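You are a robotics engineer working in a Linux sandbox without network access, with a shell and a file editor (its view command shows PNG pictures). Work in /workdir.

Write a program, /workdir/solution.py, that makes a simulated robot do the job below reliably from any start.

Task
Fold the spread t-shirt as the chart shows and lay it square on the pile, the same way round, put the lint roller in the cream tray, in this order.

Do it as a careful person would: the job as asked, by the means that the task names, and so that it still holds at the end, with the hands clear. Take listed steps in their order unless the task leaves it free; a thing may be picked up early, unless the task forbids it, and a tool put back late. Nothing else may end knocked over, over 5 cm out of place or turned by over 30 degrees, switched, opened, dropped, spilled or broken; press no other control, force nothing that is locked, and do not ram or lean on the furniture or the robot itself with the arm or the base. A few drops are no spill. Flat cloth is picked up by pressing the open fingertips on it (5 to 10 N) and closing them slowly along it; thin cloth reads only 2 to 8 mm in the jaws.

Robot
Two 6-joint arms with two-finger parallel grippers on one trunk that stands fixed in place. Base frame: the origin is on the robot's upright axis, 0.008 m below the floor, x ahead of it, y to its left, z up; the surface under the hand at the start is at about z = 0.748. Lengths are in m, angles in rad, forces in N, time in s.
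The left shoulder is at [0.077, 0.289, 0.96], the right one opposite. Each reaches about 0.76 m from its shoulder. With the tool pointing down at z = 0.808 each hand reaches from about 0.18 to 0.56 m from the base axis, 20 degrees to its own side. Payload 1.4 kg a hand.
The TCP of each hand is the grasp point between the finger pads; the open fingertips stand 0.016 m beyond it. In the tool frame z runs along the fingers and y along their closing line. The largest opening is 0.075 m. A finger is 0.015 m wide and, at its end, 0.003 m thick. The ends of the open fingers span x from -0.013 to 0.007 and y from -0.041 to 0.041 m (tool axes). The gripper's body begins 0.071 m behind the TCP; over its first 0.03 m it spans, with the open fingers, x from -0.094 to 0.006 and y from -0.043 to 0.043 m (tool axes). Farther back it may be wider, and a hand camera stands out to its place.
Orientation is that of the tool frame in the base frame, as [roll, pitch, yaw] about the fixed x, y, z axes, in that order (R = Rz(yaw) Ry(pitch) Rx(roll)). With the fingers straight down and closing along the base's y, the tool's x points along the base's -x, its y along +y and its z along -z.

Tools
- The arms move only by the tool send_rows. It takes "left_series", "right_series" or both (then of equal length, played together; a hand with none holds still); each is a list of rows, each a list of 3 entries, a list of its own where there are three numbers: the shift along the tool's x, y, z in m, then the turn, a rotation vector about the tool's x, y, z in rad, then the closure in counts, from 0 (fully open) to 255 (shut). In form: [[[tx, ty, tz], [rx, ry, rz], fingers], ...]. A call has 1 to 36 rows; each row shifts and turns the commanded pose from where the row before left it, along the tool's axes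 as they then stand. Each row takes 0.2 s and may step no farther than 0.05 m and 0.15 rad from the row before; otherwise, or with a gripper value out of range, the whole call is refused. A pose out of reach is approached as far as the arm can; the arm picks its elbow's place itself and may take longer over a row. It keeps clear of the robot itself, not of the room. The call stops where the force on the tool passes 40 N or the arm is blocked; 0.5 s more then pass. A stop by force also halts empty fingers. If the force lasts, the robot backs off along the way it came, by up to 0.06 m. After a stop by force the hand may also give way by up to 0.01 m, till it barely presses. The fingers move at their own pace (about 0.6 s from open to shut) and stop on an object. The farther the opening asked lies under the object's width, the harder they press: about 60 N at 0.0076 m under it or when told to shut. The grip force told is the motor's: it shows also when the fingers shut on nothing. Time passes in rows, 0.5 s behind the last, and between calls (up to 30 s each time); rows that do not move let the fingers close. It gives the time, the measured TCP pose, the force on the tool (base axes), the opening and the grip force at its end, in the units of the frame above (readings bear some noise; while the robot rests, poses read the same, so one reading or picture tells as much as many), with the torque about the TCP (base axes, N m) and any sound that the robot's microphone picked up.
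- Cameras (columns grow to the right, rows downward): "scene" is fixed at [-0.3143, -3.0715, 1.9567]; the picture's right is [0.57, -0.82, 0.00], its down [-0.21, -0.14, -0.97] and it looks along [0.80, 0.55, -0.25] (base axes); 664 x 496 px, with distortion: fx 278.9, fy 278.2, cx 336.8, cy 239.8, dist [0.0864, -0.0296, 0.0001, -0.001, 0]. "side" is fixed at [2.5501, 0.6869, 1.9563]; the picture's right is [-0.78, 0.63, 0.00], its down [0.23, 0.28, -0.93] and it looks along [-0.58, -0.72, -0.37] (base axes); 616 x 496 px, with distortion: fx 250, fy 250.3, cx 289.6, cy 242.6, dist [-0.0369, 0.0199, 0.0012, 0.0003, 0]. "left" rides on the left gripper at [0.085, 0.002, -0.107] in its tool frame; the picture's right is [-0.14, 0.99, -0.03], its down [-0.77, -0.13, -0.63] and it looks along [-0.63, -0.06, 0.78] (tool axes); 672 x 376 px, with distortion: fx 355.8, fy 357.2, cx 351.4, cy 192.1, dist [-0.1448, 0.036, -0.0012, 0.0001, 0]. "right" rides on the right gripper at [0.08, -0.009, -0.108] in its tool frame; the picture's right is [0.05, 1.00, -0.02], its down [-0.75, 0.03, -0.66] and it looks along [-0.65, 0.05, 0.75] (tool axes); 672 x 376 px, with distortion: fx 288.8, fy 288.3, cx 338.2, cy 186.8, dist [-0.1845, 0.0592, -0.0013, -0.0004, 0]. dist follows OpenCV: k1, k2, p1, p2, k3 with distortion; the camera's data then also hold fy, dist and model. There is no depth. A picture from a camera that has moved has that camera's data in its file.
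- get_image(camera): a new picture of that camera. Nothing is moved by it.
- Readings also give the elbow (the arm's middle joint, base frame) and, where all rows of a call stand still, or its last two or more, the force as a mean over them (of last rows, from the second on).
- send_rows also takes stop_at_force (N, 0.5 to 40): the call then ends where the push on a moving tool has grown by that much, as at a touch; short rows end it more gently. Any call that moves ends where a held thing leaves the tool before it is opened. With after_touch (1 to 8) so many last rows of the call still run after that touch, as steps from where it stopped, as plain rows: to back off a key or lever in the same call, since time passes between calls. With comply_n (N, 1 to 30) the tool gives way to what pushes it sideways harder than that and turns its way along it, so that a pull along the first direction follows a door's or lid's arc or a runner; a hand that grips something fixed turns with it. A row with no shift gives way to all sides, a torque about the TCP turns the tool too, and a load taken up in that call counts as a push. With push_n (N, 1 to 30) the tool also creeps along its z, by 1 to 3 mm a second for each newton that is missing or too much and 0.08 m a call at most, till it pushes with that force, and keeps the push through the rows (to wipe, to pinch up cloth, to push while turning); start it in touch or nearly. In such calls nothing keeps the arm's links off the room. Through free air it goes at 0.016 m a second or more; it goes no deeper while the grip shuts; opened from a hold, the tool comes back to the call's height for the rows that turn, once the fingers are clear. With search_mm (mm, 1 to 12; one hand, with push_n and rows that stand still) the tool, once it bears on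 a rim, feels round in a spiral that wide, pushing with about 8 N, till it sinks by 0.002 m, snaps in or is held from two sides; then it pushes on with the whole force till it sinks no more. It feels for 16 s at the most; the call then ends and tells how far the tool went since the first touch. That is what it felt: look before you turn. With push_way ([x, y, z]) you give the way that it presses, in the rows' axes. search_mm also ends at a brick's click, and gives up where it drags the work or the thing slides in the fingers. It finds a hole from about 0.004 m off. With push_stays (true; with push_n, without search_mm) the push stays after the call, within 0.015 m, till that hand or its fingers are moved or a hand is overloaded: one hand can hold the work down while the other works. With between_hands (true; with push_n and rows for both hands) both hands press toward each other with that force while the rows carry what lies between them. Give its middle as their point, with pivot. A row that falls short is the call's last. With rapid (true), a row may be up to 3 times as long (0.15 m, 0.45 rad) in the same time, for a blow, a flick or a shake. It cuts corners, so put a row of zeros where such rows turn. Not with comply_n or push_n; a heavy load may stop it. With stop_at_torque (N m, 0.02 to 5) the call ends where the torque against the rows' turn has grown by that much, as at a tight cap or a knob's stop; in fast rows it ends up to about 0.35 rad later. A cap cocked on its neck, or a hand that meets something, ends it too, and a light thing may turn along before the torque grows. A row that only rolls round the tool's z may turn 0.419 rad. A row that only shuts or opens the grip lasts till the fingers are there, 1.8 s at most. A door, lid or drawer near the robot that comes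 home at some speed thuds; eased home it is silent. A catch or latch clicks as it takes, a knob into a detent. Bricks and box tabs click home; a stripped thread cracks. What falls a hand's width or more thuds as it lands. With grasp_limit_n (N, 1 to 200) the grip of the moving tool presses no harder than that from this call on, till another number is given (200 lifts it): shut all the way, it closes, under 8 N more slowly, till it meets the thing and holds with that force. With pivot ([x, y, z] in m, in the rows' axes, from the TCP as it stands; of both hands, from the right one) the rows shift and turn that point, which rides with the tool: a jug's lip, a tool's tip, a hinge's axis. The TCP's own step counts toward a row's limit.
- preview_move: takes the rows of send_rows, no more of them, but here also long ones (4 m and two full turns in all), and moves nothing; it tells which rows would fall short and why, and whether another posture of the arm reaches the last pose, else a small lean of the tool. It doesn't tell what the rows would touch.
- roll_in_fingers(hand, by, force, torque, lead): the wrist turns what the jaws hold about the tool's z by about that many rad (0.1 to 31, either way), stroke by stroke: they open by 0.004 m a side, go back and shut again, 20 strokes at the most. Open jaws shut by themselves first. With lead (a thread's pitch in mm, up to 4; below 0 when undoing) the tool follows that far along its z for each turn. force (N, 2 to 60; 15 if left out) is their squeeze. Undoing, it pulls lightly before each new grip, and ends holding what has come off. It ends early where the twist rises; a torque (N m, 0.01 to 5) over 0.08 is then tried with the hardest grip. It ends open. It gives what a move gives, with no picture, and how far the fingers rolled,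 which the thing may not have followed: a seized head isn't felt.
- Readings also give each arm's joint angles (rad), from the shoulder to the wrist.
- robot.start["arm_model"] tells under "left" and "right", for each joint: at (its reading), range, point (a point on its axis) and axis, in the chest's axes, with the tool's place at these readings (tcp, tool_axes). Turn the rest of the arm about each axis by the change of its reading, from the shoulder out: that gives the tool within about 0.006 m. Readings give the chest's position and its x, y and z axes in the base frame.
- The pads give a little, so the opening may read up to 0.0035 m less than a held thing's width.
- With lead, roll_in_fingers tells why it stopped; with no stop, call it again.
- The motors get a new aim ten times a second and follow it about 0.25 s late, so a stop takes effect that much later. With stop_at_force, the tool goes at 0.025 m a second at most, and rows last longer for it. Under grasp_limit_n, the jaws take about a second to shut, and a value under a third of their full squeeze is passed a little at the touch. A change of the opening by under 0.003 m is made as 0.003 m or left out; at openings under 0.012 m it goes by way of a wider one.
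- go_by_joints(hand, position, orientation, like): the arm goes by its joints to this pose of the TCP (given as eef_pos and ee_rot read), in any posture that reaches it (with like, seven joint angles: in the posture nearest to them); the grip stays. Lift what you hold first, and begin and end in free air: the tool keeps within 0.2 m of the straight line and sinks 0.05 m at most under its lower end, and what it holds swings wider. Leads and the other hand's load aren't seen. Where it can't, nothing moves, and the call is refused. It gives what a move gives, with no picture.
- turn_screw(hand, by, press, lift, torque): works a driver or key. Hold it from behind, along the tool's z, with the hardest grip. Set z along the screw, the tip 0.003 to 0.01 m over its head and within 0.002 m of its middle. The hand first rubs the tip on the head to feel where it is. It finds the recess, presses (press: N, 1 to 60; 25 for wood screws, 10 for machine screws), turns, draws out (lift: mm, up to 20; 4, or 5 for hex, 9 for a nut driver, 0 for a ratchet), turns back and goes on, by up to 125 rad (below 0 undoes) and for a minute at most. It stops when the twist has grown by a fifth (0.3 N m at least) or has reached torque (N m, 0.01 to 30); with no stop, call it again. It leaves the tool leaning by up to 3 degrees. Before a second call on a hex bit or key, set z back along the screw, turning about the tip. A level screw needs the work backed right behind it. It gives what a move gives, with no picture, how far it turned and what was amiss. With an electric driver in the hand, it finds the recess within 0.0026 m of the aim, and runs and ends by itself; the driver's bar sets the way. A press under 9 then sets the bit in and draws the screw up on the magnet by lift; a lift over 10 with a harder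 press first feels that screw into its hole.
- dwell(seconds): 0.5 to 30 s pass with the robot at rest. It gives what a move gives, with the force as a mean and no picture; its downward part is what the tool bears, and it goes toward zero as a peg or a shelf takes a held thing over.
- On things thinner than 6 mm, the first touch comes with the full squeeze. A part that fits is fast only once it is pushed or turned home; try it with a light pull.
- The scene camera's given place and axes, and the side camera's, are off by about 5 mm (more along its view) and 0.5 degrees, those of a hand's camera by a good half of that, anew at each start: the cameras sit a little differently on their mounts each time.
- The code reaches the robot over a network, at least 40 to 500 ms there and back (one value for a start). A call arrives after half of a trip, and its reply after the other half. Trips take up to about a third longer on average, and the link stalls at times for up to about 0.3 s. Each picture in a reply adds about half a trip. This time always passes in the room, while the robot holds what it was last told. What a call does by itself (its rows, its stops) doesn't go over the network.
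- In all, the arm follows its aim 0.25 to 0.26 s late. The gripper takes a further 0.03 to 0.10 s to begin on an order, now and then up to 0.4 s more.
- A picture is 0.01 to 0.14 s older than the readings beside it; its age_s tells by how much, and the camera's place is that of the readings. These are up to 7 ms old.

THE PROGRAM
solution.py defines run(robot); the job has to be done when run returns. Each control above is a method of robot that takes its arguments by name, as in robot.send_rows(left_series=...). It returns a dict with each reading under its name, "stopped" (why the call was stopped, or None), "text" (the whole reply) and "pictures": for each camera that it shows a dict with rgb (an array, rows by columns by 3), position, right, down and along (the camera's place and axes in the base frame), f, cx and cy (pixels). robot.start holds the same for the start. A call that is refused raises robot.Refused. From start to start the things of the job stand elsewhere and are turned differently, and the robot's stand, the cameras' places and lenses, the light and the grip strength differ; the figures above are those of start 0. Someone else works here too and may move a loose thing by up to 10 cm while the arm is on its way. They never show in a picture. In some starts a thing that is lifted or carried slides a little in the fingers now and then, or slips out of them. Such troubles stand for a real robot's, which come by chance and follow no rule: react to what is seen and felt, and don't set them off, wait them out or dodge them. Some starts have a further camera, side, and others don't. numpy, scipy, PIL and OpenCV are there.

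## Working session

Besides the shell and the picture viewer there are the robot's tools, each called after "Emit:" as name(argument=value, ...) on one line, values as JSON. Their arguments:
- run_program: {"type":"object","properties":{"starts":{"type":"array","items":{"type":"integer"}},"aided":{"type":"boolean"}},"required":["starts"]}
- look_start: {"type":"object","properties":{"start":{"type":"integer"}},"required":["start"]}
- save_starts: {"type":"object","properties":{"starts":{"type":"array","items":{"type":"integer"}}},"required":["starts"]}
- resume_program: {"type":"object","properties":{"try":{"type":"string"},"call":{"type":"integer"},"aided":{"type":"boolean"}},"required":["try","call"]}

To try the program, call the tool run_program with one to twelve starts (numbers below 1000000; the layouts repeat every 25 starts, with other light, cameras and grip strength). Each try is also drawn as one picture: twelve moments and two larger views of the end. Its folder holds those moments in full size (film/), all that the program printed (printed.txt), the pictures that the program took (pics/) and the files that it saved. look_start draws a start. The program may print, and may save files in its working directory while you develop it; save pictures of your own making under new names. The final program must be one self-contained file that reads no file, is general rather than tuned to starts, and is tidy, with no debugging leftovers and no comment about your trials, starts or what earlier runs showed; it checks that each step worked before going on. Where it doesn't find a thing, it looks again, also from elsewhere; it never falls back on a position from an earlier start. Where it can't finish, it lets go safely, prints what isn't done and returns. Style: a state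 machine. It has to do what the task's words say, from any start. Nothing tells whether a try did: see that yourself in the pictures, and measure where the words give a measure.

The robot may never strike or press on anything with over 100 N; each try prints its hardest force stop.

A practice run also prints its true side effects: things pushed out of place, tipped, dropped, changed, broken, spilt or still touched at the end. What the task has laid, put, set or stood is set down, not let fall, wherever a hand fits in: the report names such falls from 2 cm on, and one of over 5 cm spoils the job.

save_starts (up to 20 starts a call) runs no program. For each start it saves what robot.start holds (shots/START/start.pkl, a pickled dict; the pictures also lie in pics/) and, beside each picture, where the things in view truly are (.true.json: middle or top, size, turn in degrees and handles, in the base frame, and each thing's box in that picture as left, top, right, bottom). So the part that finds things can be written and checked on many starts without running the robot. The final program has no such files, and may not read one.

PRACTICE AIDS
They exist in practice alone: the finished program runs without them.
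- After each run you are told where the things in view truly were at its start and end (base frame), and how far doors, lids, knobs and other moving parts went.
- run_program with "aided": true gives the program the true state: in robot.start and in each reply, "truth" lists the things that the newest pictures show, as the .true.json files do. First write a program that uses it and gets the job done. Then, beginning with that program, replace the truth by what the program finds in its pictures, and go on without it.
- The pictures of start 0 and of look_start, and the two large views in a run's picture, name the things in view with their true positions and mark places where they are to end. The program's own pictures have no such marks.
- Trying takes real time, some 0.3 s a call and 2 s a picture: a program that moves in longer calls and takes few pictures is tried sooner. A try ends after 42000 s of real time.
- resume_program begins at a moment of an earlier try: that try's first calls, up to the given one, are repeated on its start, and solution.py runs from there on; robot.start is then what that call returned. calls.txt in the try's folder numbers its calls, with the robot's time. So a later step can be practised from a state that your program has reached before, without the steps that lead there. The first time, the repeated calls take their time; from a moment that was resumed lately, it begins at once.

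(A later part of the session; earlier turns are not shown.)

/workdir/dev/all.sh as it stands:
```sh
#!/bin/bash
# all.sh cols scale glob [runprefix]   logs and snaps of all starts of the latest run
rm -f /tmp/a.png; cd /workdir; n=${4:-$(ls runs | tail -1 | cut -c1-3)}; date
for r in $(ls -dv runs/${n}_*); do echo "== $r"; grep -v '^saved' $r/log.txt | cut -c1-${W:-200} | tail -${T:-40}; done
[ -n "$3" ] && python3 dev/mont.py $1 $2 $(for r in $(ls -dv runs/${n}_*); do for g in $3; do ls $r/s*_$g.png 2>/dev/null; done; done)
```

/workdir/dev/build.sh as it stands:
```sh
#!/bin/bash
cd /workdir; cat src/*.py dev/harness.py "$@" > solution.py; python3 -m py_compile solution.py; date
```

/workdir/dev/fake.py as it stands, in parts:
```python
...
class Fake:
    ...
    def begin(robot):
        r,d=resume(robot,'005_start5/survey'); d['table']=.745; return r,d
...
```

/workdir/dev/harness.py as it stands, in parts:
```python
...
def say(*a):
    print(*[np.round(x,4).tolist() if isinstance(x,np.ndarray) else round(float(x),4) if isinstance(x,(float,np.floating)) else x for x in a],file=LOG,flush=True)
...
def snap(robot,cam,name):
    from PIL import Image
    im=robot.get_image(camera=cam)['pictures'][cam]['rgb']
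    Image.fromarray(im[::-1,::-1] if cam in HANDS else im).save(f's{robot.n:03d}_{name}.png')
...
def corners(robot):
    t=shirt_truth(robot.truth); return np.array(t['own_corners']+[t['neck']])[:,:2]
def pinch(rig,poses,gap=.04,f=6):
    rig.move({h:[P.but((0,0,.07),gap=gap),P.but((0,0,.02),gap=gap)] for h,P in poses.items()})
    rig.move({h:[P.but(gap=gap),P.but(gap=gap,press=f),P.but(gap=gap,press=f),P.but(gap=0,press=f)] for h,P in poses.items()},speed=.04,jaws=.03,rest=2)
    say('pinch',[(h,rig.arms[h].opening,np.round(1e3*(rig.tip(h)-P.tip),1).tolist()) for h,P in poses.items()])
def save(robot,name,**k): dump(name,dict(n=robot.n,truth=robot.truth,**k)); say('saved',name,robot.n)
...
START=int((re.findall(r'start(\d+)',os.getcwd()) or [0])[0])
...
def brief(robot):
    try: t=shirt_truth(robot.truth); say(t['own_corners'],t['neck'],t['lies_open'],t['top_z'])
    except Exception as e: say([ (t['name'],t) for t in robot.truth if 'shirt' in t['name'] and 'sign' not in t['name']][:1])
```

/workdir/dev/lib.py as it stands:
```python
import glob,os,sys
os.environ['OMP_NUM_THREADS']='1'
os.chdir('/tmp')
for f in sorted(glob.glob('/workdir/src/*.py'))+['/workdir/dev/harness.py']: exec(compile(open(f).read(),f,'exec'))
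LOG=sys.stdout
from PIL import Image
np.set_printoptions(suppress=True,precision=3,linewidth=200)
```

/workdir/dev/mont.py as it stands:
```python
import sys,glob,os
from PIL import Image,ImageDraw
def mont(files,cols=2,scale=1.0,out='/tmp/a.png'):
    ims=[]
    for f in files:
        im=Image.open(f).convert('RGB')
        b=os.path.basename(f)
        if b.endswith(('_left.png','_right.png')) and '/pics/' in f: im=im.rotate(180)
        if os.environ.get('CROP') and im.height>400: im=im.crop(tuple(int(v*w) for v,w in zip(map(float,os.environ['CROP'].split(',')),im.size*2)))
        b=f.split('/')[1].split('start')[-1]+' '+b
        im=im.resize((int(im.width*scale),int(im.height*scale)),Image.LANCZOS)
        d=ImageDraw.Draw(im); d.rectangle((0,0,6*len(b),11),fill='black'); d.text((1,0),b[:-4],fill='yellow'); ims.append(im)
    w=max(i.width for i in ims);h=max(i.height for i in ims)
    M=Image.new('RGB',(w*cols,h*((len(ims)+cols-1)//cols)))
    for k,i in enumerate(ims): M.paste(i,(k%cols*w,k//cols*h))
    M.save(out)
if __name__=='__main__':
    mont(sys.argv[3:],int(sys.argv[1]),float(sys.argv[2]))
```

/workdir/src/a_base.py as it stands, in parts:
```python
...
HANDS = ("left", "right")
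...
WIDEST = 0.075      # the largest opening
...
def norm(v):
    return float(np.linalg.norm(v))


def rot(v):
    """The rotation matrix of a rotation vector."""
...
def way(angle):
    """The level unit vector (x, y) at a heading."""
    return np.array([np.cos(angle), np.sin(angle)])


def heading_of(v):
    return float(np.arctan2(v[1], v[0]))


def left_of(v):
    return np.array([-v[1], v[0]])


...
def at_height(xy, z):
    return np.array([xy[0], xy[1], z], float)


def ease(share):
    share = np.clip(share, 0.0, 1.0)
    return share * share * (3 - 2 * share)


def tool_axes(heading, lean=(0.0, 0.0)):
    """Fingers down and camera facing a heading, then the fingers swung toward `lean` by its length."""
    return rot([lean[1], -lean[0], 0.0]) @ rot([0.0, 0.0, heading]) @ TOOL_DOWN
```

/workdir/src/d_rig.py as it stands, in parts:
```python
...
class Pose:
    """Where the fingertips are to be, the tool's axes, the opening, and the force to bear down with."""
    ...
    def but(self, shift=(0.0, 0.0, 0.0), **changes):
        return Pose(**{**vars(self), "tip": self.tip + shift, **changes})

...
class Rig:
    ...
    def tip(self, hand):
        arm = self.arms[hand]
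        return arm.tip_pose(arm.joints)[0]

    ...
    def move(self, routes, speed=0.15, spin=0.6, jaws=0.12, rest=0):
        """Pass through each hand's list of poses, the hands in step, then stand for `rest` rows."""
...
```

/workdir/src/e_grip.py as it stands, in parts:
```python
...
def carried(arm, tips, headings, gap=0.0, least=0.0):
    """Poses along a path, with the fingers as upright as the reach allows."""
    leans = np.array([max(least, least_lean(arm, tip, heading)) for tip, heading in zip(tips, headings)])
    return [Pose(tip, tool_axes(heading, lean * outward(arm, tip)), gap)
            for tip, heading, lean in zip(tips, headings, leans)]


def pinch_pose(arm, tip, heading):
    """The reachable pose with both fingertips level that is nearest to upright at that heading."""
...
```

Emit:
run_program(starts=[1,5,7,9,10,12], aided=true)

```text
start 1: the program ran to its end; ended at 80 s after 43 calls; force stops 0; side effects: shop tee is still touched; picture: runs/013_start1/film.png
truly, at the start (base frame, m): teal t-shirt middle [0.557, 0.176, 0.748], its own corners (two of the hem, then the upper outer ends) [[0.33, 0.348, 0.747], [0.322, 0.015, 0.748], [0.666, -0.078, 0.748], [0.673, 0.425, 0.747]], the middle of its top edge [0.76, 0.172, 0.747], 100% lying open; lint roller middle [0.457, -0.43, 0.764], turned -65.0 degrees; tee tray top [0.639, -0.344, 0.75], turned -94.0 degrees; folded teal t-shirt middle [0.457, -0.232, 0.795]; folded teal t-shirt middle [0.451, -0.231, 0.775]; folded teal t-shirt middle [0.457, -0.237, 0.755]; cream tray middle [0.639, -0.344, 0.76], turned -94.0 degrees
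truly, at the end (base frame, m): teal t-shirt middle [0.382, 0.198, 0.764], its own corners (two of the hem, then the upper outer ends) [[0.488, -0.02, 0.747], [0.276, -0.012, 0.784], [0.25, 0.323, 0.847], [0.589, 0.261, 0.747]], the middle of its top edge [0.362, 0.338, 0.752], 73% lying open; lint roller middle [0.457, -0.43, 0.764], turned -65.0 degrees; tee tray top [0.639, -0.344, 0.75], turned -94.0 degrees; folded teal t-shirt middle [0.451, -0.231, 0.775]; folded teal t-shirt middle [0.457, -0.232, 0.795]; folded teal t-shirt middle [0.457, -0.237, 0.755]

start 5: the program ran to its end; ended at 78 s after 43 calls; force stops 0; side effects: shop tee is still touched; picture: runs/013_start5/film.png
truly, at the start (base frame, m): teal t-shirt middle [0.49, 0.142, 0.749], its own corners (two of the hem, then the upper outer ends) [[0.261, 0.313, 0.748], [0.255, -0.02, 0.749], [0.6, -0.113, 0.749], [0.609, 0.392, 0.749]], the middle of its top edge [0.693, 0.138, 0.748], 100% lying open; lint roller middle [0.351, -0.447, 0.766], turned -79.0 degrees; tee tray top [0.564, -0.332, 0.751], turned -77.0 degrees; folded teal t-shirt middle [0.357, -0.245, 0.796]; folded teal t-shirt middle [0.351, -0.245, 0.776]; folded teal t-shirt middle [0.358, -0.25, 0.756]; cream tray middle [0.564, -0.332, 0.762], turned -77.0 degrees
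truly, at the end (base frame, m): teal t-shirt middle [0.339, 0.205, 0.765], its own corners (two of the hem, then the upper outer ends) [[0.495, -0.008, 0.748], [0.28, -0.016, 0.781], [0.237, 0.323, 0.828], [0.54, 0.32, 0.752]], the middle of its top edge [0.295, 0.38, 0.755], 75% lying open; lint roller middle [0.351, -0.447, 0.766], turned -79.0 degrees; tee tray top [0.564, -0.332, 0.751], turned -77.0 degrees; folded teal t-shirt middle [0.351, -0.245, 0.776]; folded teal t-shirt middle [0.357, -0.245, 0.796]; folded teal t-shirt middle [0.358, -0.25, 0.756]; cream tray middle [0.564, -0.332, 0.762], turned -77.0 degrees

start 7: the program ran to its end; ended at 48 s after 33 calls; force stops 0; side effects: shop tee is still touched; picture: runs/013_start7/film.png
truly, at the start (base frame, m): teal t-shirt middle [0.518, 0.146, 0.751], its own corners (two of the hem, then the upper outer ends) [[0.326, 0.356, 0.751], [0.258, 0.03, 0.751], [0.579, -0.125, 0.752], [0.682, 0.369, 0.752]], the middle of its top edge [0.717, 0.104, 0.751], 100% lying open; lint roller middle [0.306, -0.452, 0.769], turned -91.0 degrees; tee tray top [0.497, -0.365, 0.753], turned -107.0 degrees; folded teal t-shirt middle [0.315, -0.295, 0.799]; folded teal t-shirt middle [0.309, -0.294, 0.778]; folded teal t-shirt middle [0.316, -0.299, 0.759]; cream tray middle [0.497, -0.365, 0.764], turned -107.0 degrees; folding chart middle [0.721, -0.283, 0.882], turned -94.0 degrees
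truly, at the end (base frame, m): teal t-shirt middle [0.45, 0.31, 0.752], its own corners (two of the hem, then the upper outer ends) [[0.199, 0.433, 0.737], [0.252, 0.135, 0.753], [0.599, 0.08, 0.75], [0.522, 0.575, 0.744]], the middle of its top edge [0.649, 0.342, 0.751], 100% lying open; lint roller middle [0.306, -0.452, 0.769], turned -91.0 degrees; tee tray top [0.497, -0.365, 0.753], turned -107.0 degrees; t-shirt price sign middle [0.828, 0.145, 0.792], turned -88.0 degrees; folding chart middle [0.721, -0.283, 0.882], turned -94.0 degrees; folded teal t-shirt middle [0.309, -0.294, 0.778]; folded teal t-shirt middle [0.315, -0.295, 0.799]; folded teal t-shirt middle [0.316, -0.299, 0.759]

start 9: the program ran to its end; ended at 74 s after 43 calls; force stops 0; side effects: shop tee is still touched; picture: runs/013_start9/film.png
truly, at the start (base frame, m): teal t-shirt middle [0.447, 0.295, 0.743], its own corners (two of the hem, then the upper outer ends) [[0.17, 0.363, 0.743], [0.294, 0.054, 0.743], [0.647, 0.103, 0.744], [0.459, 0.572, 0.744]], the middle of its top edge [0.635, 0.37, 0.743], 100% lying open; lint roller middle [0.365, -0.348, 0.76], turned -66.0 degrees; tee tray top [0.541, -0.202, 0.745], turned -84.0 degrees; folded teal t-shirt middle [0.335, -0.158, 0.791]; folded teal t-shirt middle [0.33, -0.158, 0.771]; folded teal t-shirt middle [0.336, -0.163, 0.751]; cream tray middle [0.541, -0.202, 0.757], turned -84.0 degrees; folding chart middle [0.736, -0.218, 0.874], turned -77.0 degrees
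truly, at the end (base frame, m): teal t-shirt middle [0.368, 0.208, 0.762], its own corners (two of the hem, then the upper outer ends) [[0.467, -0.016, 0.743], [0.281, -0.008, 0.778], [0.253, 0.325, 0.836], [0.564, 0.287, 0.742]], the middle of its top edge [0.357, 0.376, 0.744], 72% lying open; lint roller middle [0.365, -0.348, 0.76], turned -66.0 degrees; tee tray top [0.541, -0.202, 0.745], turned -84.0 degrees; folded teal t-shirt middle [0.33, -0.158, 0.771]; folded teal t-shirt middle [0.335, -0.158, 0.791]; folded teal t-shirt middle [0.336, -0.163, 0.751]; cream tray middle [0.541, -0.202, 0.757], turned -84.0 degrees

start 10: the program ran to its end; ended at 46 s after 33 calls; force stops 0; side effects: shop tee is still touched; picture: runs/013_start10/film.png
truly, at the start (base frame, m): teal t-shirt middle [0.538, 0.272, 0.745], its own corners (two of the hem, then the upper outer ends) [[0.287, 0.409, 0.744], [0.328, 0.079, 0.745], [0.682, 0.036, 0.745], [0.62, 0.537, 0.745]], the middle of its top edge [0.739, 0.297, 0.744], 100% lying open; lint roller middle [0.358, -0.396, 0.761], turned -115.0 degrees; tee tray top [0.603, -0.259, 0.746], turned -71.0 degrees; folded teal t-shirt middle [0.394, -0.17, 0.792]; folded teal t-shirt middle [0.388, -0.169, 0.772]; folded teal t-shirt middle [0.394, -0.175, 0.752]; cream tray middle [0.603, -0.259, 0.757], turned -71.0 degrees
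truly, at the end (base frame, m): teal t-shirt middle [0.452, 0.317, 0.746], its own corners (two of the hem, then the upper outer ends) [[0.194, 0.438, 0.744], [0.256, 0.136, 0.749], [0.608, 0.089, 0.746], [0.519, 0.585, 0.746]], the middle of its top edge [0.651, 0.353, 0.744], 100% lying open; lint roller middle [0.358, -0.396, 0.761], turned -115.0 degrees; tee tray top [0.603, -0.259, 0.746], turned -71.0 degrees; t-shirt price sign middle [0.841, 0.26, 0.786], turned -68.0 degrees; folded teal t-shirt middle [0.388, -0.169, 0.772]; folded teal t-shirt middle [0.394, -0.17, 0.792]; folded teal t-shirt middle [0.394, -0.175, 0.752]; folding chart middle [0.816, -0.192, 0.875], turned -83.0 degrees; cream tray middle [0.603, -0.259, 0.757], turned -71.0 degrees

start 12: the program ran to its end; ended at 93 s after 43 calls; force stops 0; side effects: shop tee is still touched; picture: runs/013_start12/film.png
truly, at the start (base frame, m): teal t-shirt middle [0.527, 0.153, 0.746], its own corners (two of the hem, then the upper outer ends) [[0.279, 0.296, 0.746], [0.313, -0.036, 0.746], [0.666, -0.086, 0.747], [0.615, 0.416, 0.747]], the middle of its top edge [0.728, 0.174, 0.745], 100% lying open; lint roller middle [0.442, -0.466, 0.764], turned -83.0 degrees; tee tray top [0.608, -0.383, 0.748], turned -83.0 degrees; folded teal t-shirt middle [0.409, -0.207, 0.794]; folded teal t-shirt middle [0.404, -0.208, 0.773]; folded teal t-shirt middle [0.411, -0.212, 0.754]; small fig jam jar middle [0.431, -0.785, 0.773], turned -28.0 degrees; small pepper jelly jar middle [0.314, -0.851, 0.773], turned -114.0 degrees
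truly, at the end (base frame, m): teal t-shirt middle [0.358, 0.21, 0.76], its own corners (two of the hem, then the upper outer ends) [[0.512, -0.009, 0.745], [0.275, -0.015, 0.784], [0.257, 0.316, 0.839], [0.579, 0.332, 0.75]], the middle of its top edge [0.326, 0.399, 0.745], 81% lying open; lint roller middle [0.442, -0.466, 0.764], turned -83.0 degrees; tee tray top [0.608, -0.383, 0.748], turned -83.0 degrees; folded teal t-shirt middle [0.404, -0.208, 0.773]; folded teal t-shirt middle [0.409, -0.207, 0.794]; folded teal t-shirt middle [0.411, -0.212, 0.754]
```

```bash
cd /workdir && dev/all.sh 4 0.55 "hang laid"
```

```text
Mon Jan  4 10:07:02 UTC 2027
== runs/013_start1
table 0.7477
pinch [('right', 0.0046, [1.5, 0.8, 0.0])]
0.1745 0.1745 0.1745
pinch [('left', 0.002, [-2.4, 1.4, -2.3])]
0.0017 0.0043
[[0.423, -0.015, 0.89], [0.454, -0.012, 1.2], [0.458, 0.315, 1.283], [0.441, 0.279, 0.819]] [0.405, 0.373, 1.059] 0.14 1.285
[[0.488, -0.02, 0.747], [0.276, -0.012, 0.784], [0.25, 0.323, 0.847], [0.589, 0.261, 0.747]] [0.362, 0.338, 0.752] 0.73 0.857
== runs/013_start5
table 0.7494
pinch [('right', 0.0039, [2.5, 2.9, 0.7])]
0.1745 0.1745 0.1745
pinch [('left', 0.0025, [-3.3, 1.2, -2.3])]
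0.0025 0.0021
[[0.475, -0.005, 0.906], [0.457, -0.01, 1.193], [0.467, 0.327, 1.266], [0.412, 0.317, 0.825]] [0.506, 0.361, 1.071] 0.17 1.288
[[0.495, -0.008, 0.748], [0.28, -0.016, 0.781], [0.237, 0.323, 0.828], [0.54, 0.32, 0.752]] [0.295, 0.38, 0.755] 0.75 0.862
== runs/013_start7
table 0.7558
pinch [('right', 0.0021, [1.7, 0.4, -3.4])]
0.1745 0.0873 0.1745
   !! call 33 ['left hand out of reach, approached as far as the arm can: row 6 (row 6: the arm would meet the other arm; short by 0.005 m and 0.017 rad)'] 
nch(rig,{'left':PL},gap=.032); snap(robot,'scene','pinch')
    ~~~~~^^^^^^^^^^^^^^^^^^^^^^^^^^
  File "solution.py", line 592, in pinch
    rig.move({h:[P.but(gap=gap),P.but(gap=gap,press=f),P.but(gap=gap,press=f),P.but(gap=0,press=f)] for h,P in poses.items()},speed=.04,jaws=.03,rest=2)
    ~~~~~~~~^^^^^^^^^^^^^^^^^^^^^^^^^^^^^^^^^^^^^^^^^^^^^^^^^^^^^^^^^^^^^^^^^^^^^^^^^^^^^^^^^^^^^^^^^^^^^^^^^^^^^^^^^^^^^^^^^^^^^^^^^^^^^^^^^^^^^^^^^^^^
  File "solution.py", line 454, in move
    self.play({hand: poses[1:] + poses[-1:] * rest for hand, poses in steps.items()})
    ~~~~~~~~~^^^^^^^^^^^^^^^^^^^^^^^^^^^^^^^^^^^^^^^^^^^^^^^^^^^^^^^^^^^^^^^^^^^^^^^^
  File "solution.py", line 482, in play
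    raise Trouble(reply["stopped"] or short[0])
<run_path>.Trouble: left hand out of reach, approached as far as the arm can: row 6 (row 6: the arm would meet the other arm; short by 0.005 m and 0.017 rad)

== runs/013_start9
table 0.7476
pinch [('right', 0.0029, [0.5, 1.1, -2.1])]
0.1745 0.1745 0.1745
pinch [('left', 0.0019, [-3.5, 1.7, -3.4])]
0.0019 0.0029
[[0.426, -0.013, 0.903], [0.467, 0.0, 1.191], [0.48, 0.322, 1.264], [0.43, 0.302, 0.824]] [0.435, 0.403, 1.068] 0.14 1.271
[[0.467, -0.016, 0.743], [0.281, -0.008, 0.778], [0.253, 0.325, 0.836], [0.564, 0.287, 0.742]] [0.357, 0.376, 0.744] 0.72 0.857
== runs/013_start10
table 0.7479
pinch [('right', 0.0028, [0.8, 0.3, -2.3])]
0.1745 0.1745 0.1745
   !! call 33 ['left hand out of reach, approached as far as the arm can: row 4 (row 4: the arm would meet the other arm; short by 0.006 m and 0.017 rad)', 'the left forearm leant on something, up to 
nch(rig,{'left':PL},gap=.032); snap(robot,'scene','pinch')
    ~~~~~^^^^^^^^^^^^^^^^^^^^^^^^^^
  File "solution.py", line 592, in pinch
    rig.move({h:[P.but(gap=gap),P.but(gap=gap,press=f),P.but(gap=gap,press=f),P.but(gap=0,press=f)] for h,P in poses.items()},speed=.04,jaws=.03,rest=2)
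    ~~~~~~~~^^^^^^^^^^^^^^^^^^^^^^^^^^^^^^^^^^^^^^^^^^^^^^^^^^^^^^^^^^^^^^^^^^^^^^^^^^^^^^^^^^^^^^^^^^^^^^^^^^^^^^^^^^^^^^^^^^^^^^^^^^^^^^^^^^^^^^^^^^^^
  File "solution.py", line 454, in move
    self.play({hand: poses[1:] + poses[-1:] * rest for hand, poses in steps.items()})
    ~~~~~~~~~^^^^^^^^^^^^^^^^^^^^^^^^^^^^^^^^^^^^^^^^^^^^^^^^^^^^^^^^^^^^^^^^^^^^^^^^
  File "solution.py", line 482, in play
    raise Trouble(reply["stopped"] or short[0])
<run_path>.Trouble: left hand out of reach, approached as far as the arm can: row 4 (row 4: the arm would meet the other arm; short by 0.006 m and 0.017 rad)

== runs/013_start12
table 0.7482
pinch [('right', 0.0047, [0.9, 2.1, -0.8])]
0.1745 0.1745 0.1745
pinch [('left', 0.0017, [-5.0, 2.6, -4.2])]
0.0015 0.0042
[[0.444, -0.008, 0.89], [0.452, -0.012, 1.197], [0.475, 0.313, 1.274], [0.444, 0.339, 0.821]] [0.461, 0.412, 1.076] 0.1 1.277
[[0.512, -0.009, 0.745], [0.275, -0.015, 0.784], [0.257, 0.316, 0.839], [0.579, 0.332, 0.75]] [0.326, 0.399, 0.745] 0.81 0.856
```

View /tmp/a.png

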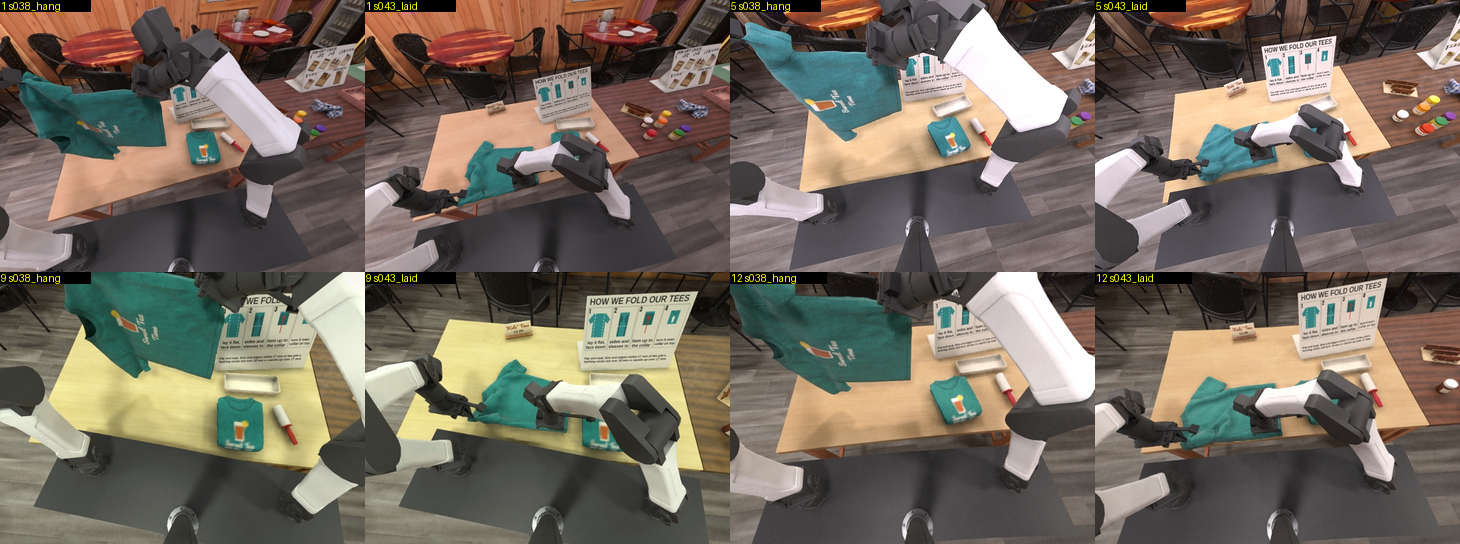

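```bash
cd /workdir && grep -h 'leant' runs/013_start10/log.txt; CROP=0.1,0.2,0.7,0.85 dev/all.sh 4 0.95 "lay laid" >/dev/null
```

```text
   !! call 33 ['left hand out of reach, approached as far as the arm can: row 4 (row 4: the arm would meet the other arm; short by 0.006 m and 0.017 rad)', 'the left forearm leant on something, up to 5 N'] 
```

View /tmp/a.png

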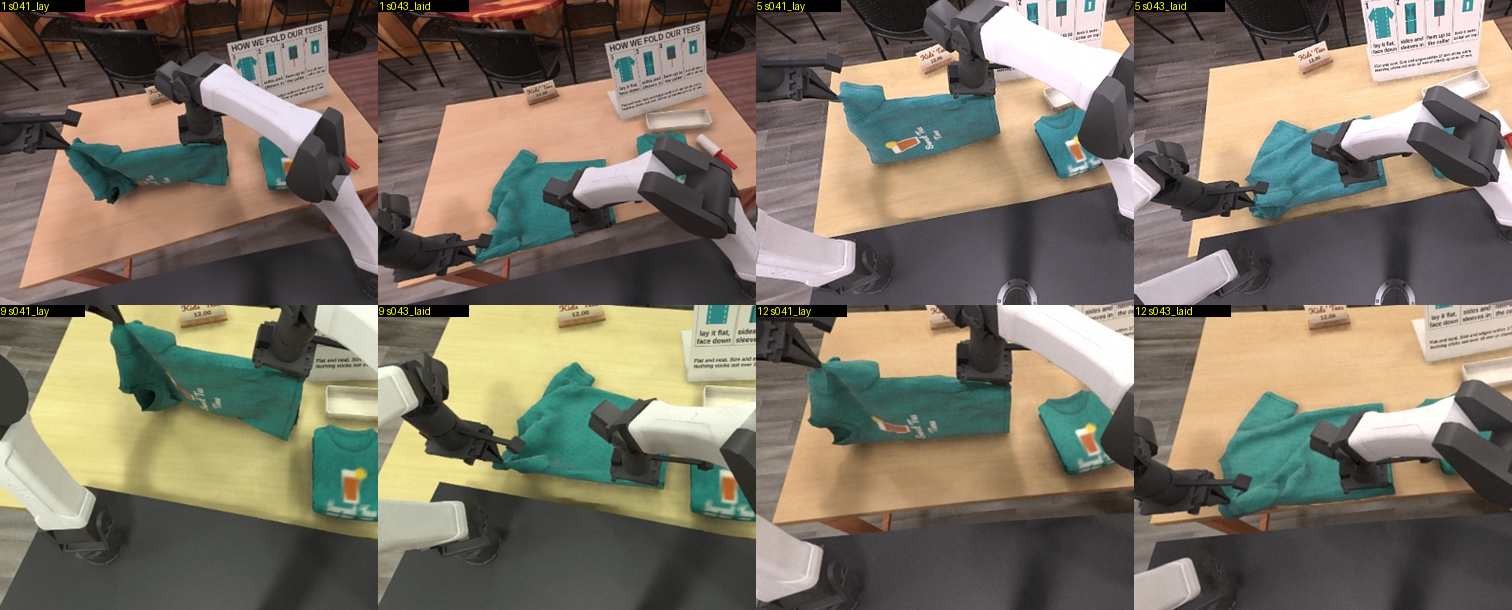

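```bash
cd /workdir && cat >> src/a_base.py <<'E'
class Frame:
    """A place and heading on the table."""

    def __init__(self, origin, heading):
        self.origin, self.heading = np.array(origin[:2], float), float(heading)
        self.ahead = way(heading)
        self.left = left_of(self.ahead)

    def at(self, ahead, left=0.0):
        return self.origin + np.multiply.outer(ahead, self.ahead) + np.multiply.outer(left, self.left)

    def of(self, points):
        return (np.asarray(points)[..., :2] - self.origin) @ np.c_[self.ahead, self.left]

    def toward(self, goal, share):
        return Frame(self.origin + share * (goal.origin - self.origin),
                     self.heading + share * (goal.heading - self.heading))


E
cat > dev/e8.py <<'E'
def slid(P,A,B,**k):
    return P.but(tip=at_height(B.at(*A.of(P.tip)),P.tip[2]),R=rot([0,0,B.heading-A.heading])@P.R,**k)
def top(robot,rig,name):
    rig.move({'left':Pose((.42,.36,.99),tool_axes(0,(0,-.25)),WIDEST),'right':Pose((.3,-.05,.97),tool_axes(.9,(0,0)),WIDEST)},speed=.25,spin=1.2,rest=1); snap(robot,'scene',name); brief(robot)
def main(robot):
    robot,d=begin(robot); rig=d['rig']; table=d['table']
    L,Rr=rig.arms['left'],rig.arms['right']; W=.1
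    C=corners(robot); A=Frame(C[:2].mean(0),heading_of(C[4]-C[:2].mean(0))); h=A.heading
    PR,hr=pinch_pose(Rr,at_height(A.at(.018,-W),table),h)
    P,hp=pinch_pose(L,at_height(A.at(.25,.1),table),h); P.gap=.05
    rig.move({'left':P.but((0,0,.1)),'right':PR.but((0,0,.12),gap=.032)})
    pinch(rig,{'right':PR},gap=.032)
    rig.move({'left':P.but((0,0,.02)),'right':PR.but((0,0,.008),gap=0)})
    rig.move({'left':[P,P.but(press=4),P.but(press=4)]},speed=.04)
    B=Frame((0,0),np.radians(30)); B=Frame(np.array([.27,.08])-B.at(.018,-W),B.heading)
    ss=np.linspace(.2,1,5)
    rig.move({k:[slid(rig.goal[k],A,A.toward(B,s)) for s in ss] for k in HANDS},speed=.09)
    hr+=B.heading-h; h=B.heading; PR=rig.goal['right']
    G=rig.goal['left']; rig.move({'left':[G.but(press=0),G.but((0,0,.07),press=0)]})
    PL,hl=pinch_pose(L,at_height(B.at(.415,-W-.005),table),h); say(h,hl,hr)
    pinch(rig,{'left':PL},gap=.032); snap(robot,'left','pinch')
    span=norm((PL.tip-PR.tip)[:2])
    save(robot,'held',rig=rig,PL=PL,PR=PR,h=h,hl=hl,hr=hr,span=span,table=table)
    h1=np.pi/2; H0=PR.tip; H1=np.array([.45,.03,table+.38]); 
    def both(keys):
        TL=[];TR=[];HL=[];HR=[]
        for H,hh,w in keys:
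            TR.append(H); TL.append(H+at_height(way(hh),0)*span); HL.append(hh+w*(hl-h)); HR.append(hh+w*(hr-h))
        return {'left':carried(L,TL,HL),'right':carried(Rr,TR,HR)}
    def key(s):
        H=H0+(H1-H0)*np.array([ease(s*1.3-.3),ease(s*1.3-.3),min(1,s*1.4)]); return H,h+(1.35-h)*ease(s*1.15-.1),1-s
    rig.move({'left':PL.but((0,0,.01),gap=0),'right':PR.but((0,0,.002),gap=0)})
    rig.move(both([key(s) for s in np.linspace(.1,1,10)])); snap(robot,'scene','hang'); say(L.opening,Rr.opening); brief(robot)
    K=lambda x,z,hh=h1:(np.array([x,.03,table+z]),hh,0)
    rig.move(both([K(.52,.38,1.35),K(.59,.37,1.35)]),speed=.1,rest=2)
    rig.move(both([K(.57,.26),K(.46,.15),K(.36,.05),K(.33,.025),K(.29,.015)]),speed=.12); snap(robot,'scene','laid'); brief(robot)
    rig.move({k:[G.but(gap=.035),G.but((-.015,0,.01),gap=.035),G.but((-.015,0,.07),gap=.035)] for k,G in rig.goal.items()},speed=.08)
    top(robot,rig,'free')
    save(robot,'laid',rig=rig,table=table)
    C=corners(robot); xf=.29-.012+2*W-.008
    if START==0: C=np.array([[.54,.012],[0,0],[0,0],[.625,.358]])
    PR,hr=pinch_pose(Rr,at_height(C[0]+(-.018,.018),table),h1); PL,hl=pinch_pose(L,at_height(C[3]+(-.028,-.002),table),h1); say(hl,hr)
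    rig.move({'left':PL.but((0,0,.1),gap=.03),'right':PR.but((0,0,.12),gap=.03)},speed=.25,spin=1.2)
    pinch(rig,{'left':PL,'right':PR},gap=.03)
    routes={}
    for k,P,hh in (('left',PL,hl),('right',PR,hr)):
        r=P.tip[0]-xf-.008; an=np.linspace(0,np.pi,9)
        routes[k]=carried(rig.arms[k],[P.tip+(-r*(1-np.cos(a)),0,.008+.008*a/np.pi+.65*r*np.sin(a)) for a in an],[hh+(h1-hh)*a/np.pi for a in an])
    rig.move(routes,speed=.1,rest=1); snap(robot,'scene','fold')
    rig.move({k:[G.but(gap=.035),G.but((-.02,0,.005),gap=.035),G.but((-.02,0,.07),gap=.035)] for k,G in rig.goal.items()},speed=.08)
    top(robot,rig,'strip'); save(robot,'strip',rig=rig,table=table)
E
(cd dev; python3 fake.py e8.py | cut -c1-150); dev/build.sh dev/e8.py
```

```text
rows 12 clear 0.0842 [0.5099, 0.2416, 0.845] [0.274, 0.0462, 0.865] end 0.0842 miss 0.0001
rows 4 clear 0.0912 [0.5099, 0.2416, 0.845] [0.274, 0.0462, 0.84] end 0.1057 miss 0.0
rows 15 clear 0.107 [0.5099, 0.2416, 0.845] [0.274, 0.0462, 0.7583] end 0.1103 miss 0.0
pinch [('right', 0.075, [-0.0, -0.0, 0.0])]
rows 3 clear 0.1027 [0.5099, 0.2416, 0.7917] [0.274, 0.0462, 0.7503] end 0.1058 miss 0.0
rows 6 clear 0.1072 [0.5099, 0.2416, 0.7583] [0.274, 0.0462, 0.753] end 0.1084 miss 0.0
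rows 15 clear 0.1106 [0.5024, 0.2513, 0.745] [0.2741, 0.0477, 0.753] end 0.1129 miss 0.0001
rows 5 clear 0.1123 [0.3709, 0.3692, 0.7917] [0.27, 0.08, 0.753] end 0.1128 miss 0.0
0.5236 0.3491 0.5236
rows 11 clear 0.067 [0.6163, 0.2742, 0.765] [0.27, 0.08, 0.753] end 0.067 miss 0.0001
rows 15 clear 0.066 [0.6163, 0.2742, 0.745] [0.27, 0.08, 0.753] end 0.066 miss 0.0001
pinch [('left', 0.075, [-0.0, 0.0, 0.0])]
rows 3 clear 0.066 [0.6163, 0.2742, 0.7483] [0.27, 0.08, 0.7537] end 0.0661 miss 0.0
rows 23 clear 0.0697 [0.606, 0.2915, 0.8572] [0.27, 0.08, 0.8572] end 0.208 miss 0.0001
0.075 0.075
rows 10 clear 0.2057 [0.607, 0.4174, 1.125] [0.52, 0.03, 1.125] end 0.2059 miss 0.0
rows 24 clear 0.1516 [0.29, 0.427, 0.76] [0.29, 0.03, 0.76] end 0.1516 miss 0.0001
rows 8 clear 0.1509 [0.275, 0.427, 0.83] [0.275, 0.03, 0.83] end 0.1509 miss 0.0001
rows 8 clear 0.1605 [0.2957, 0.4175, 0.8529] [0.2786, 0.0186, 0.85] end 0.2544 miss 0.0121
1.2217 1.2217
rows 6 clear 0.1287 [0.597, 0.356, 0.845] [0.522, 0.03, 0.865] end 0.1287 miss 0.0014
rows 4 clear 0.1245 [0.597, 0.356, 0.815] [0.522, 0.03, 0.815] end 0.1245 miss 0.0001
rows 14 clear 0.1245 [0.597, 0.356, 0.7583] [0.522, 0.03, 0.7583] end 0.1245 miss 0.0001
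pinch [('left', 0.075, [-0.0, -0.0, 0.0]), ('right', 0.075, [-0.0, -0.0, 0.0])]
rows 25 clear 0.1163 [0.4196, 0.356, 0.8242] [0.4564, 0.03, 0.7827] end 0.1228 miss 0.0001
rows 9 clear 0.1218 [0.339, 0.356, 0.766] [0.414, 0.03, 0.766] end 0.1218 miss 0.0
rows 8 clear 0.1355 [0.3506, 0.3566, 0.8537] [0.3977, 0.0186, 0.8509] end 0.2544 miss 0.0121
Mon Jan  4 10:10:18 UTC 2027
```

Emit:
run_program(starts=[5,7,9,12], aided=true)

```text
start 5: the program ran to its end; ended at 103 s after 51 calls; force stops 0; side effects: none; picture: runs/014_start5/film.png
truly, at the start (base frame, m): teal t-shirt middle [0.49, 0.142, 0.749], its own corners (two of the hem, then the upper outer ends) [[0.261, 0.313, 0.748], [0.255, -0.02, 0.749], [0.6, -0.113, 0.749], [0.609, 0.392, 0.749]], the middle of its top edge [0.693, 0.138, 0.748], 100% lying open; lint roller middle [0.351, -0.447, 0.766], turned -79.0 degrees; tee tray top [0.564, -0.332, 0.751], turned -77.0 degrees; folded teal t-shirt middle [0.357, -0.245, 0.796]; folded teal t-shirt middle [0.351, -0.245, 0.776]; folded teal t-shirt middle [0.358, -0.25, 0.756]; cream tray middle [0.564, -0.332, 0.762], turned -77.0 degrees
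truly, at the end (base frame, m): teal t-shirt middle [0.386, 0.231, 0.754], its own corners (two of the hem, then the upper outer ends) [[0.461, 0.007, 0.763], [0.361, 0.005, 0.758], [0.46, 0.328, 0.757], [0.346, 0.335, 0.773]], the middle of its top edge [0.368, 0.43, 0.748], 54% lying open; lint roller middle [0.351, -0.447, 0.766], turned -79.0 degrees; tee tray top [0.564, -0.332, 0.751], turned -77.0 degrees; folded teal t-shirt middle [0.357, -0.245, 0.796]; folded teal t-shirt middle [0.351, -0.245, 0.776]; folded teal t-shirt middle [0.358, -0.25, 0.756]; cream tray middle [0.564, -0.332, 0.762], turned -77.0 degrees

start 7: the program ran to its end; ended at 103 s after 51 calls; force stops 0; side effects: none; picture: runs/014_start7/film.png
truly, at the start (base frame, m): teal t-shirt middle [0.518, 0.146, 0.751], its own corners (two of the hem, then the upper outer ends) [[0.326, 0.356, 0.751], [0.258, 0.03, 0.751], [0.579, -0.125, 0.752], [0.682, 0.369, 0.752]], the middle of its top edge [0.717, 0.104, 0.751], 100% lying open; lint roller middle [0.306, -0.452, 0.769], turned -91.0 degrees; tee tray top [0.497, -0.365, 0.753], turned -107.0 degrees; folded teal t-shirt middle [0.315, -0.295, 0.799]; folded teal t-shirt middle [0.309, -0.294, 0.778]; folded teal t-shirt middle [0.316, -0.299, 0.759]; cream tray middle [0.497, -0.365, 0.764], turned -107.0 degrees; folding chart middle [0.721, -0.283, 0.882], turned -94.0 degrees
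truly, at the end (base frame, m): teal t-shirt middle [0.389, 0.232, 0.757], its own corners (two of the hem, then the upper outer ends) [[0.452, 0.012, 0.772], [0.372, 0.002, 0.757], [0.461, 0.341, 0.76], [0.399, 0.342, 0.773]], the middle of its top edge [0.368, 0.426, 0.751], 50% lying open; lint roller middle [0.306, -0.452, 0.769], turned -91.0 degrees; tee tray top [0.497, -0.365, 0.753], turned -107.0 degrees; folded teal t-shirt middle [0.315, -0.295, 0.799]; folded teal t-shirt middle [0.309, -0.294, 0.778]; folded teal t-shirt middle [0.316, -0.299, 0.759]; cream tray middle [0.497, -0.365, 0.764], turned -107.0 degrees

start 9: the program ran to its end; ended at 105 s after 51 calls; force stops 0; side effects: none; picture: runs/014_start9/film.png
truly, at the start (base frame, m): teal t-shirt middle [0.447, 0.295, 0.743], its own corners (two of the hem, then the upper outer ends) [[0.17, 0.363, 0.743], [0.294, 0.054, 0.743], [0.647, 0.103, 0.744], [0.459, 0.572, 0.744]], the middle of its top edge [0.635, 0.37, 0.743], 100% lying open; lint roller middle [0.365, -0.348, 0.76], turned -66.0 degrees; tee tray top [0.541, -0.202, 0.745], turned -84.0 degrees; folded teal t-shirt middle [0.335, -0.158, 0.791]; folded teal t-shirt middle [0.33, -0.158, 0.771]; folded teal t-shirt middle [0.336, -0.163, 0.751]; cream tray middle [0.541, -0.202, 0.757], turned -84.0 degrees; folding chart middle [0.736, -0.218, 0.874], turned -77.0 degrees
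truly, at the end (base frame, m): teal t-shirt middle [0.406, 0.239, 0.747], its own corners (two of the hem, then the upper outer ends) [[0.458, 0.023, 0.763], [0.362, 0.011, 0.754], [0.454, 0.351, 0.753], [0.6, 0.341, 0.745]], the middle of its top edge [0.374, 0.437, 0.743], 69% lying open; lint roller middle [0.365, -0.348, 0.76], turned -66.0 degrees; tee tray top [0.541, -0.202, 0.745], turned -84.0 degrees; folded teal t-shirt middle [0.335, -0.158, 0.791]; folded teal t-shirt middle [0.33, -0.158, 0.771]; folded teal t-shirt middle [0.336, -0.163, 0.751]; cream tray middle [0.541, -0.202, 0.757], turned -84.0 degrees; t-shirt price sign middle [0.767, 0.317, 0.78], turned -65.0 degrees

start 12: the program ran to its end; ended at 123 s after 51 calls; force stops 0; side effects: none; picture: runs/014_start12/film.png
truly, at the start (base frame, m): teal t-shirt middle [0.527, 0.153, 0.746], its own corners (two of the hem, then the upper outer ends) [[0.279, 0.296, 0.746], [0.313, -0.036, 0.746], [0.666, -0.086, 0.747], [0.615, 0.416, 0.747]], the middle of its top edge [0.728, 0.174, 0.745], 100% lying open; lint roller middle [0.442, -0.466, 0.764], turned -83.0 degrees; tee tray top [0.608, -0.383, 0.748], turned -83.0 degrees; folded teal t-shirt middle [0.409, -0.207, 0.794]; folded teal t-shirt middle [0.404, -0.208, 0.773]; folded teal t-shirt middle [0.411, -0.212, 0.754]; small fig jam jar middle [0.431, -0.785, 0.773], turned -28.0 degrees; small pepper jelly jar middle [0.314, -0.851, 0.773], turned -114.0 degrees
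truly, at the end (base frame, m): teal t-shirt middle [0.387, 0.23, 0.751], its own corners (two of the hem, then the upper outer ends) [[0.433, 0.005, 0.76], [0.358, 0.005, 0.765], [0.459, 0.339, 0.752], [0.356, 0.326, 0.768]], the middle of its top edge [0.379, 0.431, 0.745], 53% lying open; lint roller middle [0.442, -0.466, 0.764], turned -83.0 degrees; tee tray top [0.608, -0.383, 0.748], turned -83.0 degrees; folded teal t-shirt middle [0.409, -0.207, 0.794]; folded teal t-shirt middle [0.404, -0.208, 0.773]; folded teal t-shirt middle [0.411, -0.212, 0.754]
```

```bash
cd /workdir && CROP=0.08,0.1,0.68,0.85 dev/all.sh 5 0.78 "hang laid free fold strip"
```

```text
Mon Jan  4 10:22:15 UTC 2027
== runs/014_start5
table 0.7493
pinch [('right', 0.0029, [1.8, 0.9, 0.5])]
0.5236 0.4363 0.5236
pinch [('left', 0.0023, [-4.2, 1.7, -2.9])]
0.0021 0.0027
[[0.443, 0.008, 0.876], [0.47, 0.009, 1.12], [0.535, 0.314, 0.976], [0.516, 0.347, 0.797]] [0.54, 0.423, 1.052] 0.14 1.145
[[0.531, 0.011, 0.748], [0.331, 0.007, 0.763], [0.451, 0.334, 0.756], [0.603, 0.356, 0.751]] [0.354, 0.432, 0.748] 0.74 0.776
[[0.53, 0.012, 0.748], [0.35, 0.008, 0.756], [0.451, 0.333, 0.756], [0.603, 0.356, 0.751]] [0.356, 0.433, 0.748] 0.75 0.767
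1.5708 1.3963
pinch [('left', 0.0025, [-3.7, 0.3, -2.9]), ('right', 0.002, [-0.7, -0.3, 6.5])]
[[0.461, 0.007, 0.763], [0.361, 0.005, 0.758], [0.46, 0.328, 0.757], [0.346, 0.335, 0.773]] [0.368, 0.43, 0.748] 0.54 0.776
== runs/014_start7
table 0.7555
pinch [('right', 0.005, [-0.2, -0.1, -3.6])]
0.5236 0.5236 0.5236
pinch [('left', 0.0027, [-5.9, 1.5, -7.0])]
0.0017 0.0048
[[0.438, 0.012, 0.886], [0.47, 0.007, 1.098], [0.545, 0.336, 0.981], [0.504, 0.35, 0.807]] [0.541, 0.425, 1.058] 0.14 1.146
[[0.533, 0.014, 0.751], [0.354, 0.006, 0.759], [0.456, 0.35, 0.757], [0.602, 0.346, 0.75]] [0.359, 0.434, 0.751] 0.72 0.778
[[0.533, 0.014, 0.751], [0.354, 0.007, 0.757], [0.456, 0.349, 0.756], [0.602, 0.346, 0.75]] [0.36, 0.434, 0.751] 0.73 0.774
1.5708 1.5708
pinch [('left', 0.0017, [-5.2, 1.3, -6.9]), ('right', 0.0025, [-4.0, -0.8, -4.6])]
[[0.452, 0.012, 0.772], [0.372, 0.002, 0.757], [0.461, 0.341, 0.76], [0.399, 0.342, 0.773]] [0.368, 0.426, 0.751] 0.5 0.782
== runs/014_start9
table 0.7463
pinch [('right', 0.0029, [0.5, -0.8, -0.3])]
0.5236 0.5236 0.5236
pinch [('left', 0.0024, [-4.6, 0.3, -3.4])]
0.0024 0.0029
[[0.433, 0.016, 0.878], [0.497, 0.022, 1.099], [0.539, 0.339, 0.981], [0.505, 0.351, 0.796]] [0.547, 0.431, 1.045] 0.13 1.14
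[[0.528, 0.016, 0.743], [0.353, 0.014, 0.754], [0.447, 0.356, 0.753], [0.604, 0.352, 0.743]] [0.365, 0.441, 0.743] 0.74 0.775
[[0.528, 0.016, 0.743], [0.354, 0.015, 0.753], [0.447, 0.356, 0.753], [0.604, 0.352, 0.743]] [0.366, 0.441, 0.743] 0.75 0.766
1.5708 1.3963
pinch [('left', 0.0, [-3.0, 1.9, -4.5]), ('right', 0.0022, [-2.4, -0.5, 1.7])]
[[0.458, 0.023, 0.763], [0.362, 0.011, 0.754], [0.454, 0.351, 0.753], [0.6, 0.341, 0.745]] [0.374, 0.437, 0.743] 0.69 0.773
== runs/014_start12
table 0.7476
pinch [('right', 0.0023, [-0.8, 1.0, 0.6])]
0.5236 0.5236 0.5236
pinch [('left', 0.0032, [-5.9, 2.7, -4.9])]
0.0032 0.0021
[[0.446, 0.007, 0.869], [0.496, 0.026, 1.126], [0.541, 0.329, 0.978], [0.516, 0.346, 0.787]] [0.541, 0.423, 1.042] 0.15 1.139
[[0.536, 0.003, 0.748], [0.335, 0.01, 0.77], [0.448, 0.343, 0.755], [0.619, 0.348, 0.75]] [0.367, 0.434, 0.745] 0.76 0.77
[[0.536, 0.003, 0.748], [0.349, 0.007, 0.764], [0.449, 0.342, 0.755], [0.619, 0.348, 0.75]] [0.368, 0.434, 0.745] 0.77 0.771
1.9199 1.4835
pinch [('left', 0.0021, [-7.7, 1.7, -6.7]), ('right', 0.0019, [-2.4, -0.7, -1.8])]
[[0.433, 0.005, 0.76], [0.358, 0.005, 0.765], [0.459, 0.339, 0.752], [0.356, 0.326, 0.768]] [0.379, 0.431, 0.745] 0.53 0.774
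```

View /tmp/a.png

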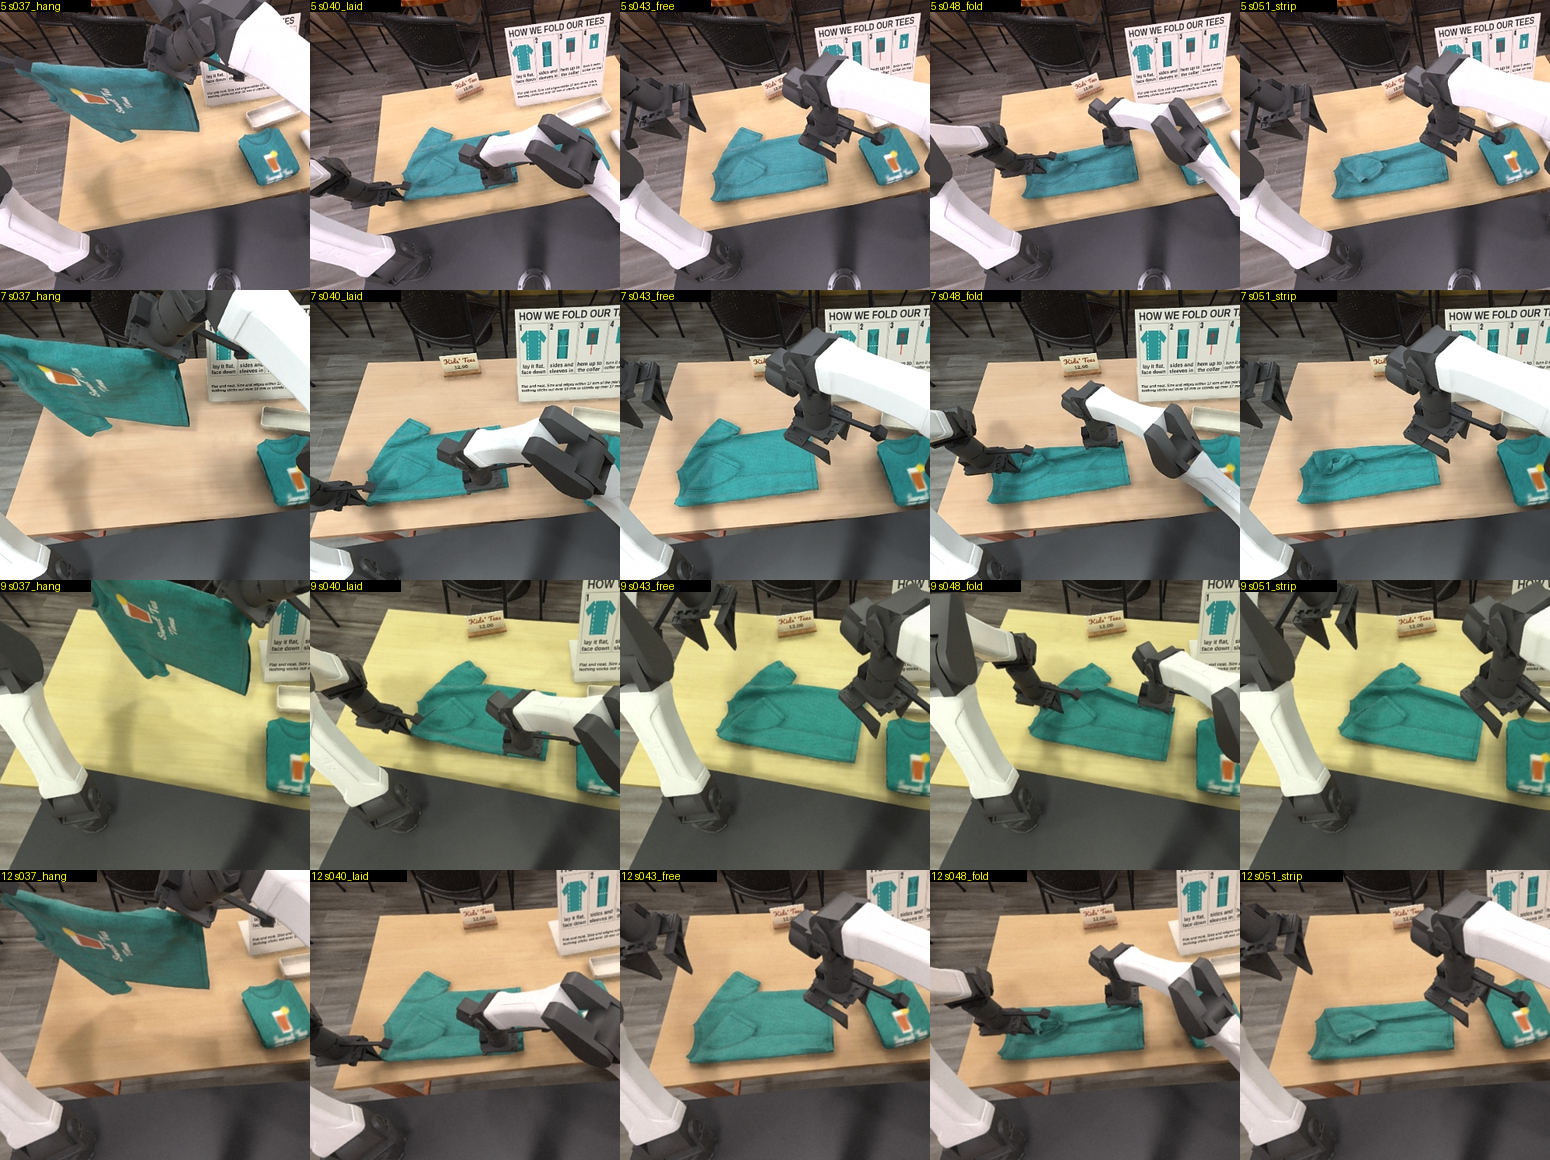

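```bash
cd /workdir && CROP=0.18,0.42,0.55,0.72 dev/all.sh 2 2.6 "strip" > /dev/null; sed -n '25,60p' runs/014_start5/calls.txt | tr '\n' ';'
```

```text
25 28.8 s send_rows;26 30.2 s send_rows;27 34.6 s send_rows;28 35.8 s send_rows;29 37.6 s send_rows;30 41.3 s send_rows;31 42.9 s send_rows;32 46.8 s send_rows;33 51.5 s send_rows;34 51.6 s get_image;35 53.2 s send_rows;36 59.2 s send_rows;37 59.3 s get_image;38 63.1 s send_rows;39 68.9 s send_rows;40 69.0 s get_image;41 71.8 s send_rows;42 75.5 s send_rows;43 75.6 s get_image;44 80.3 s send_rows;45 81.7 s send_rows;46 86.2 s send_rows;47 91.6 s send_rows;48 91.7 s get_image;49 99.4 s send_rows;50 103.0 s send_rows;51 103.1 s get_image;
```

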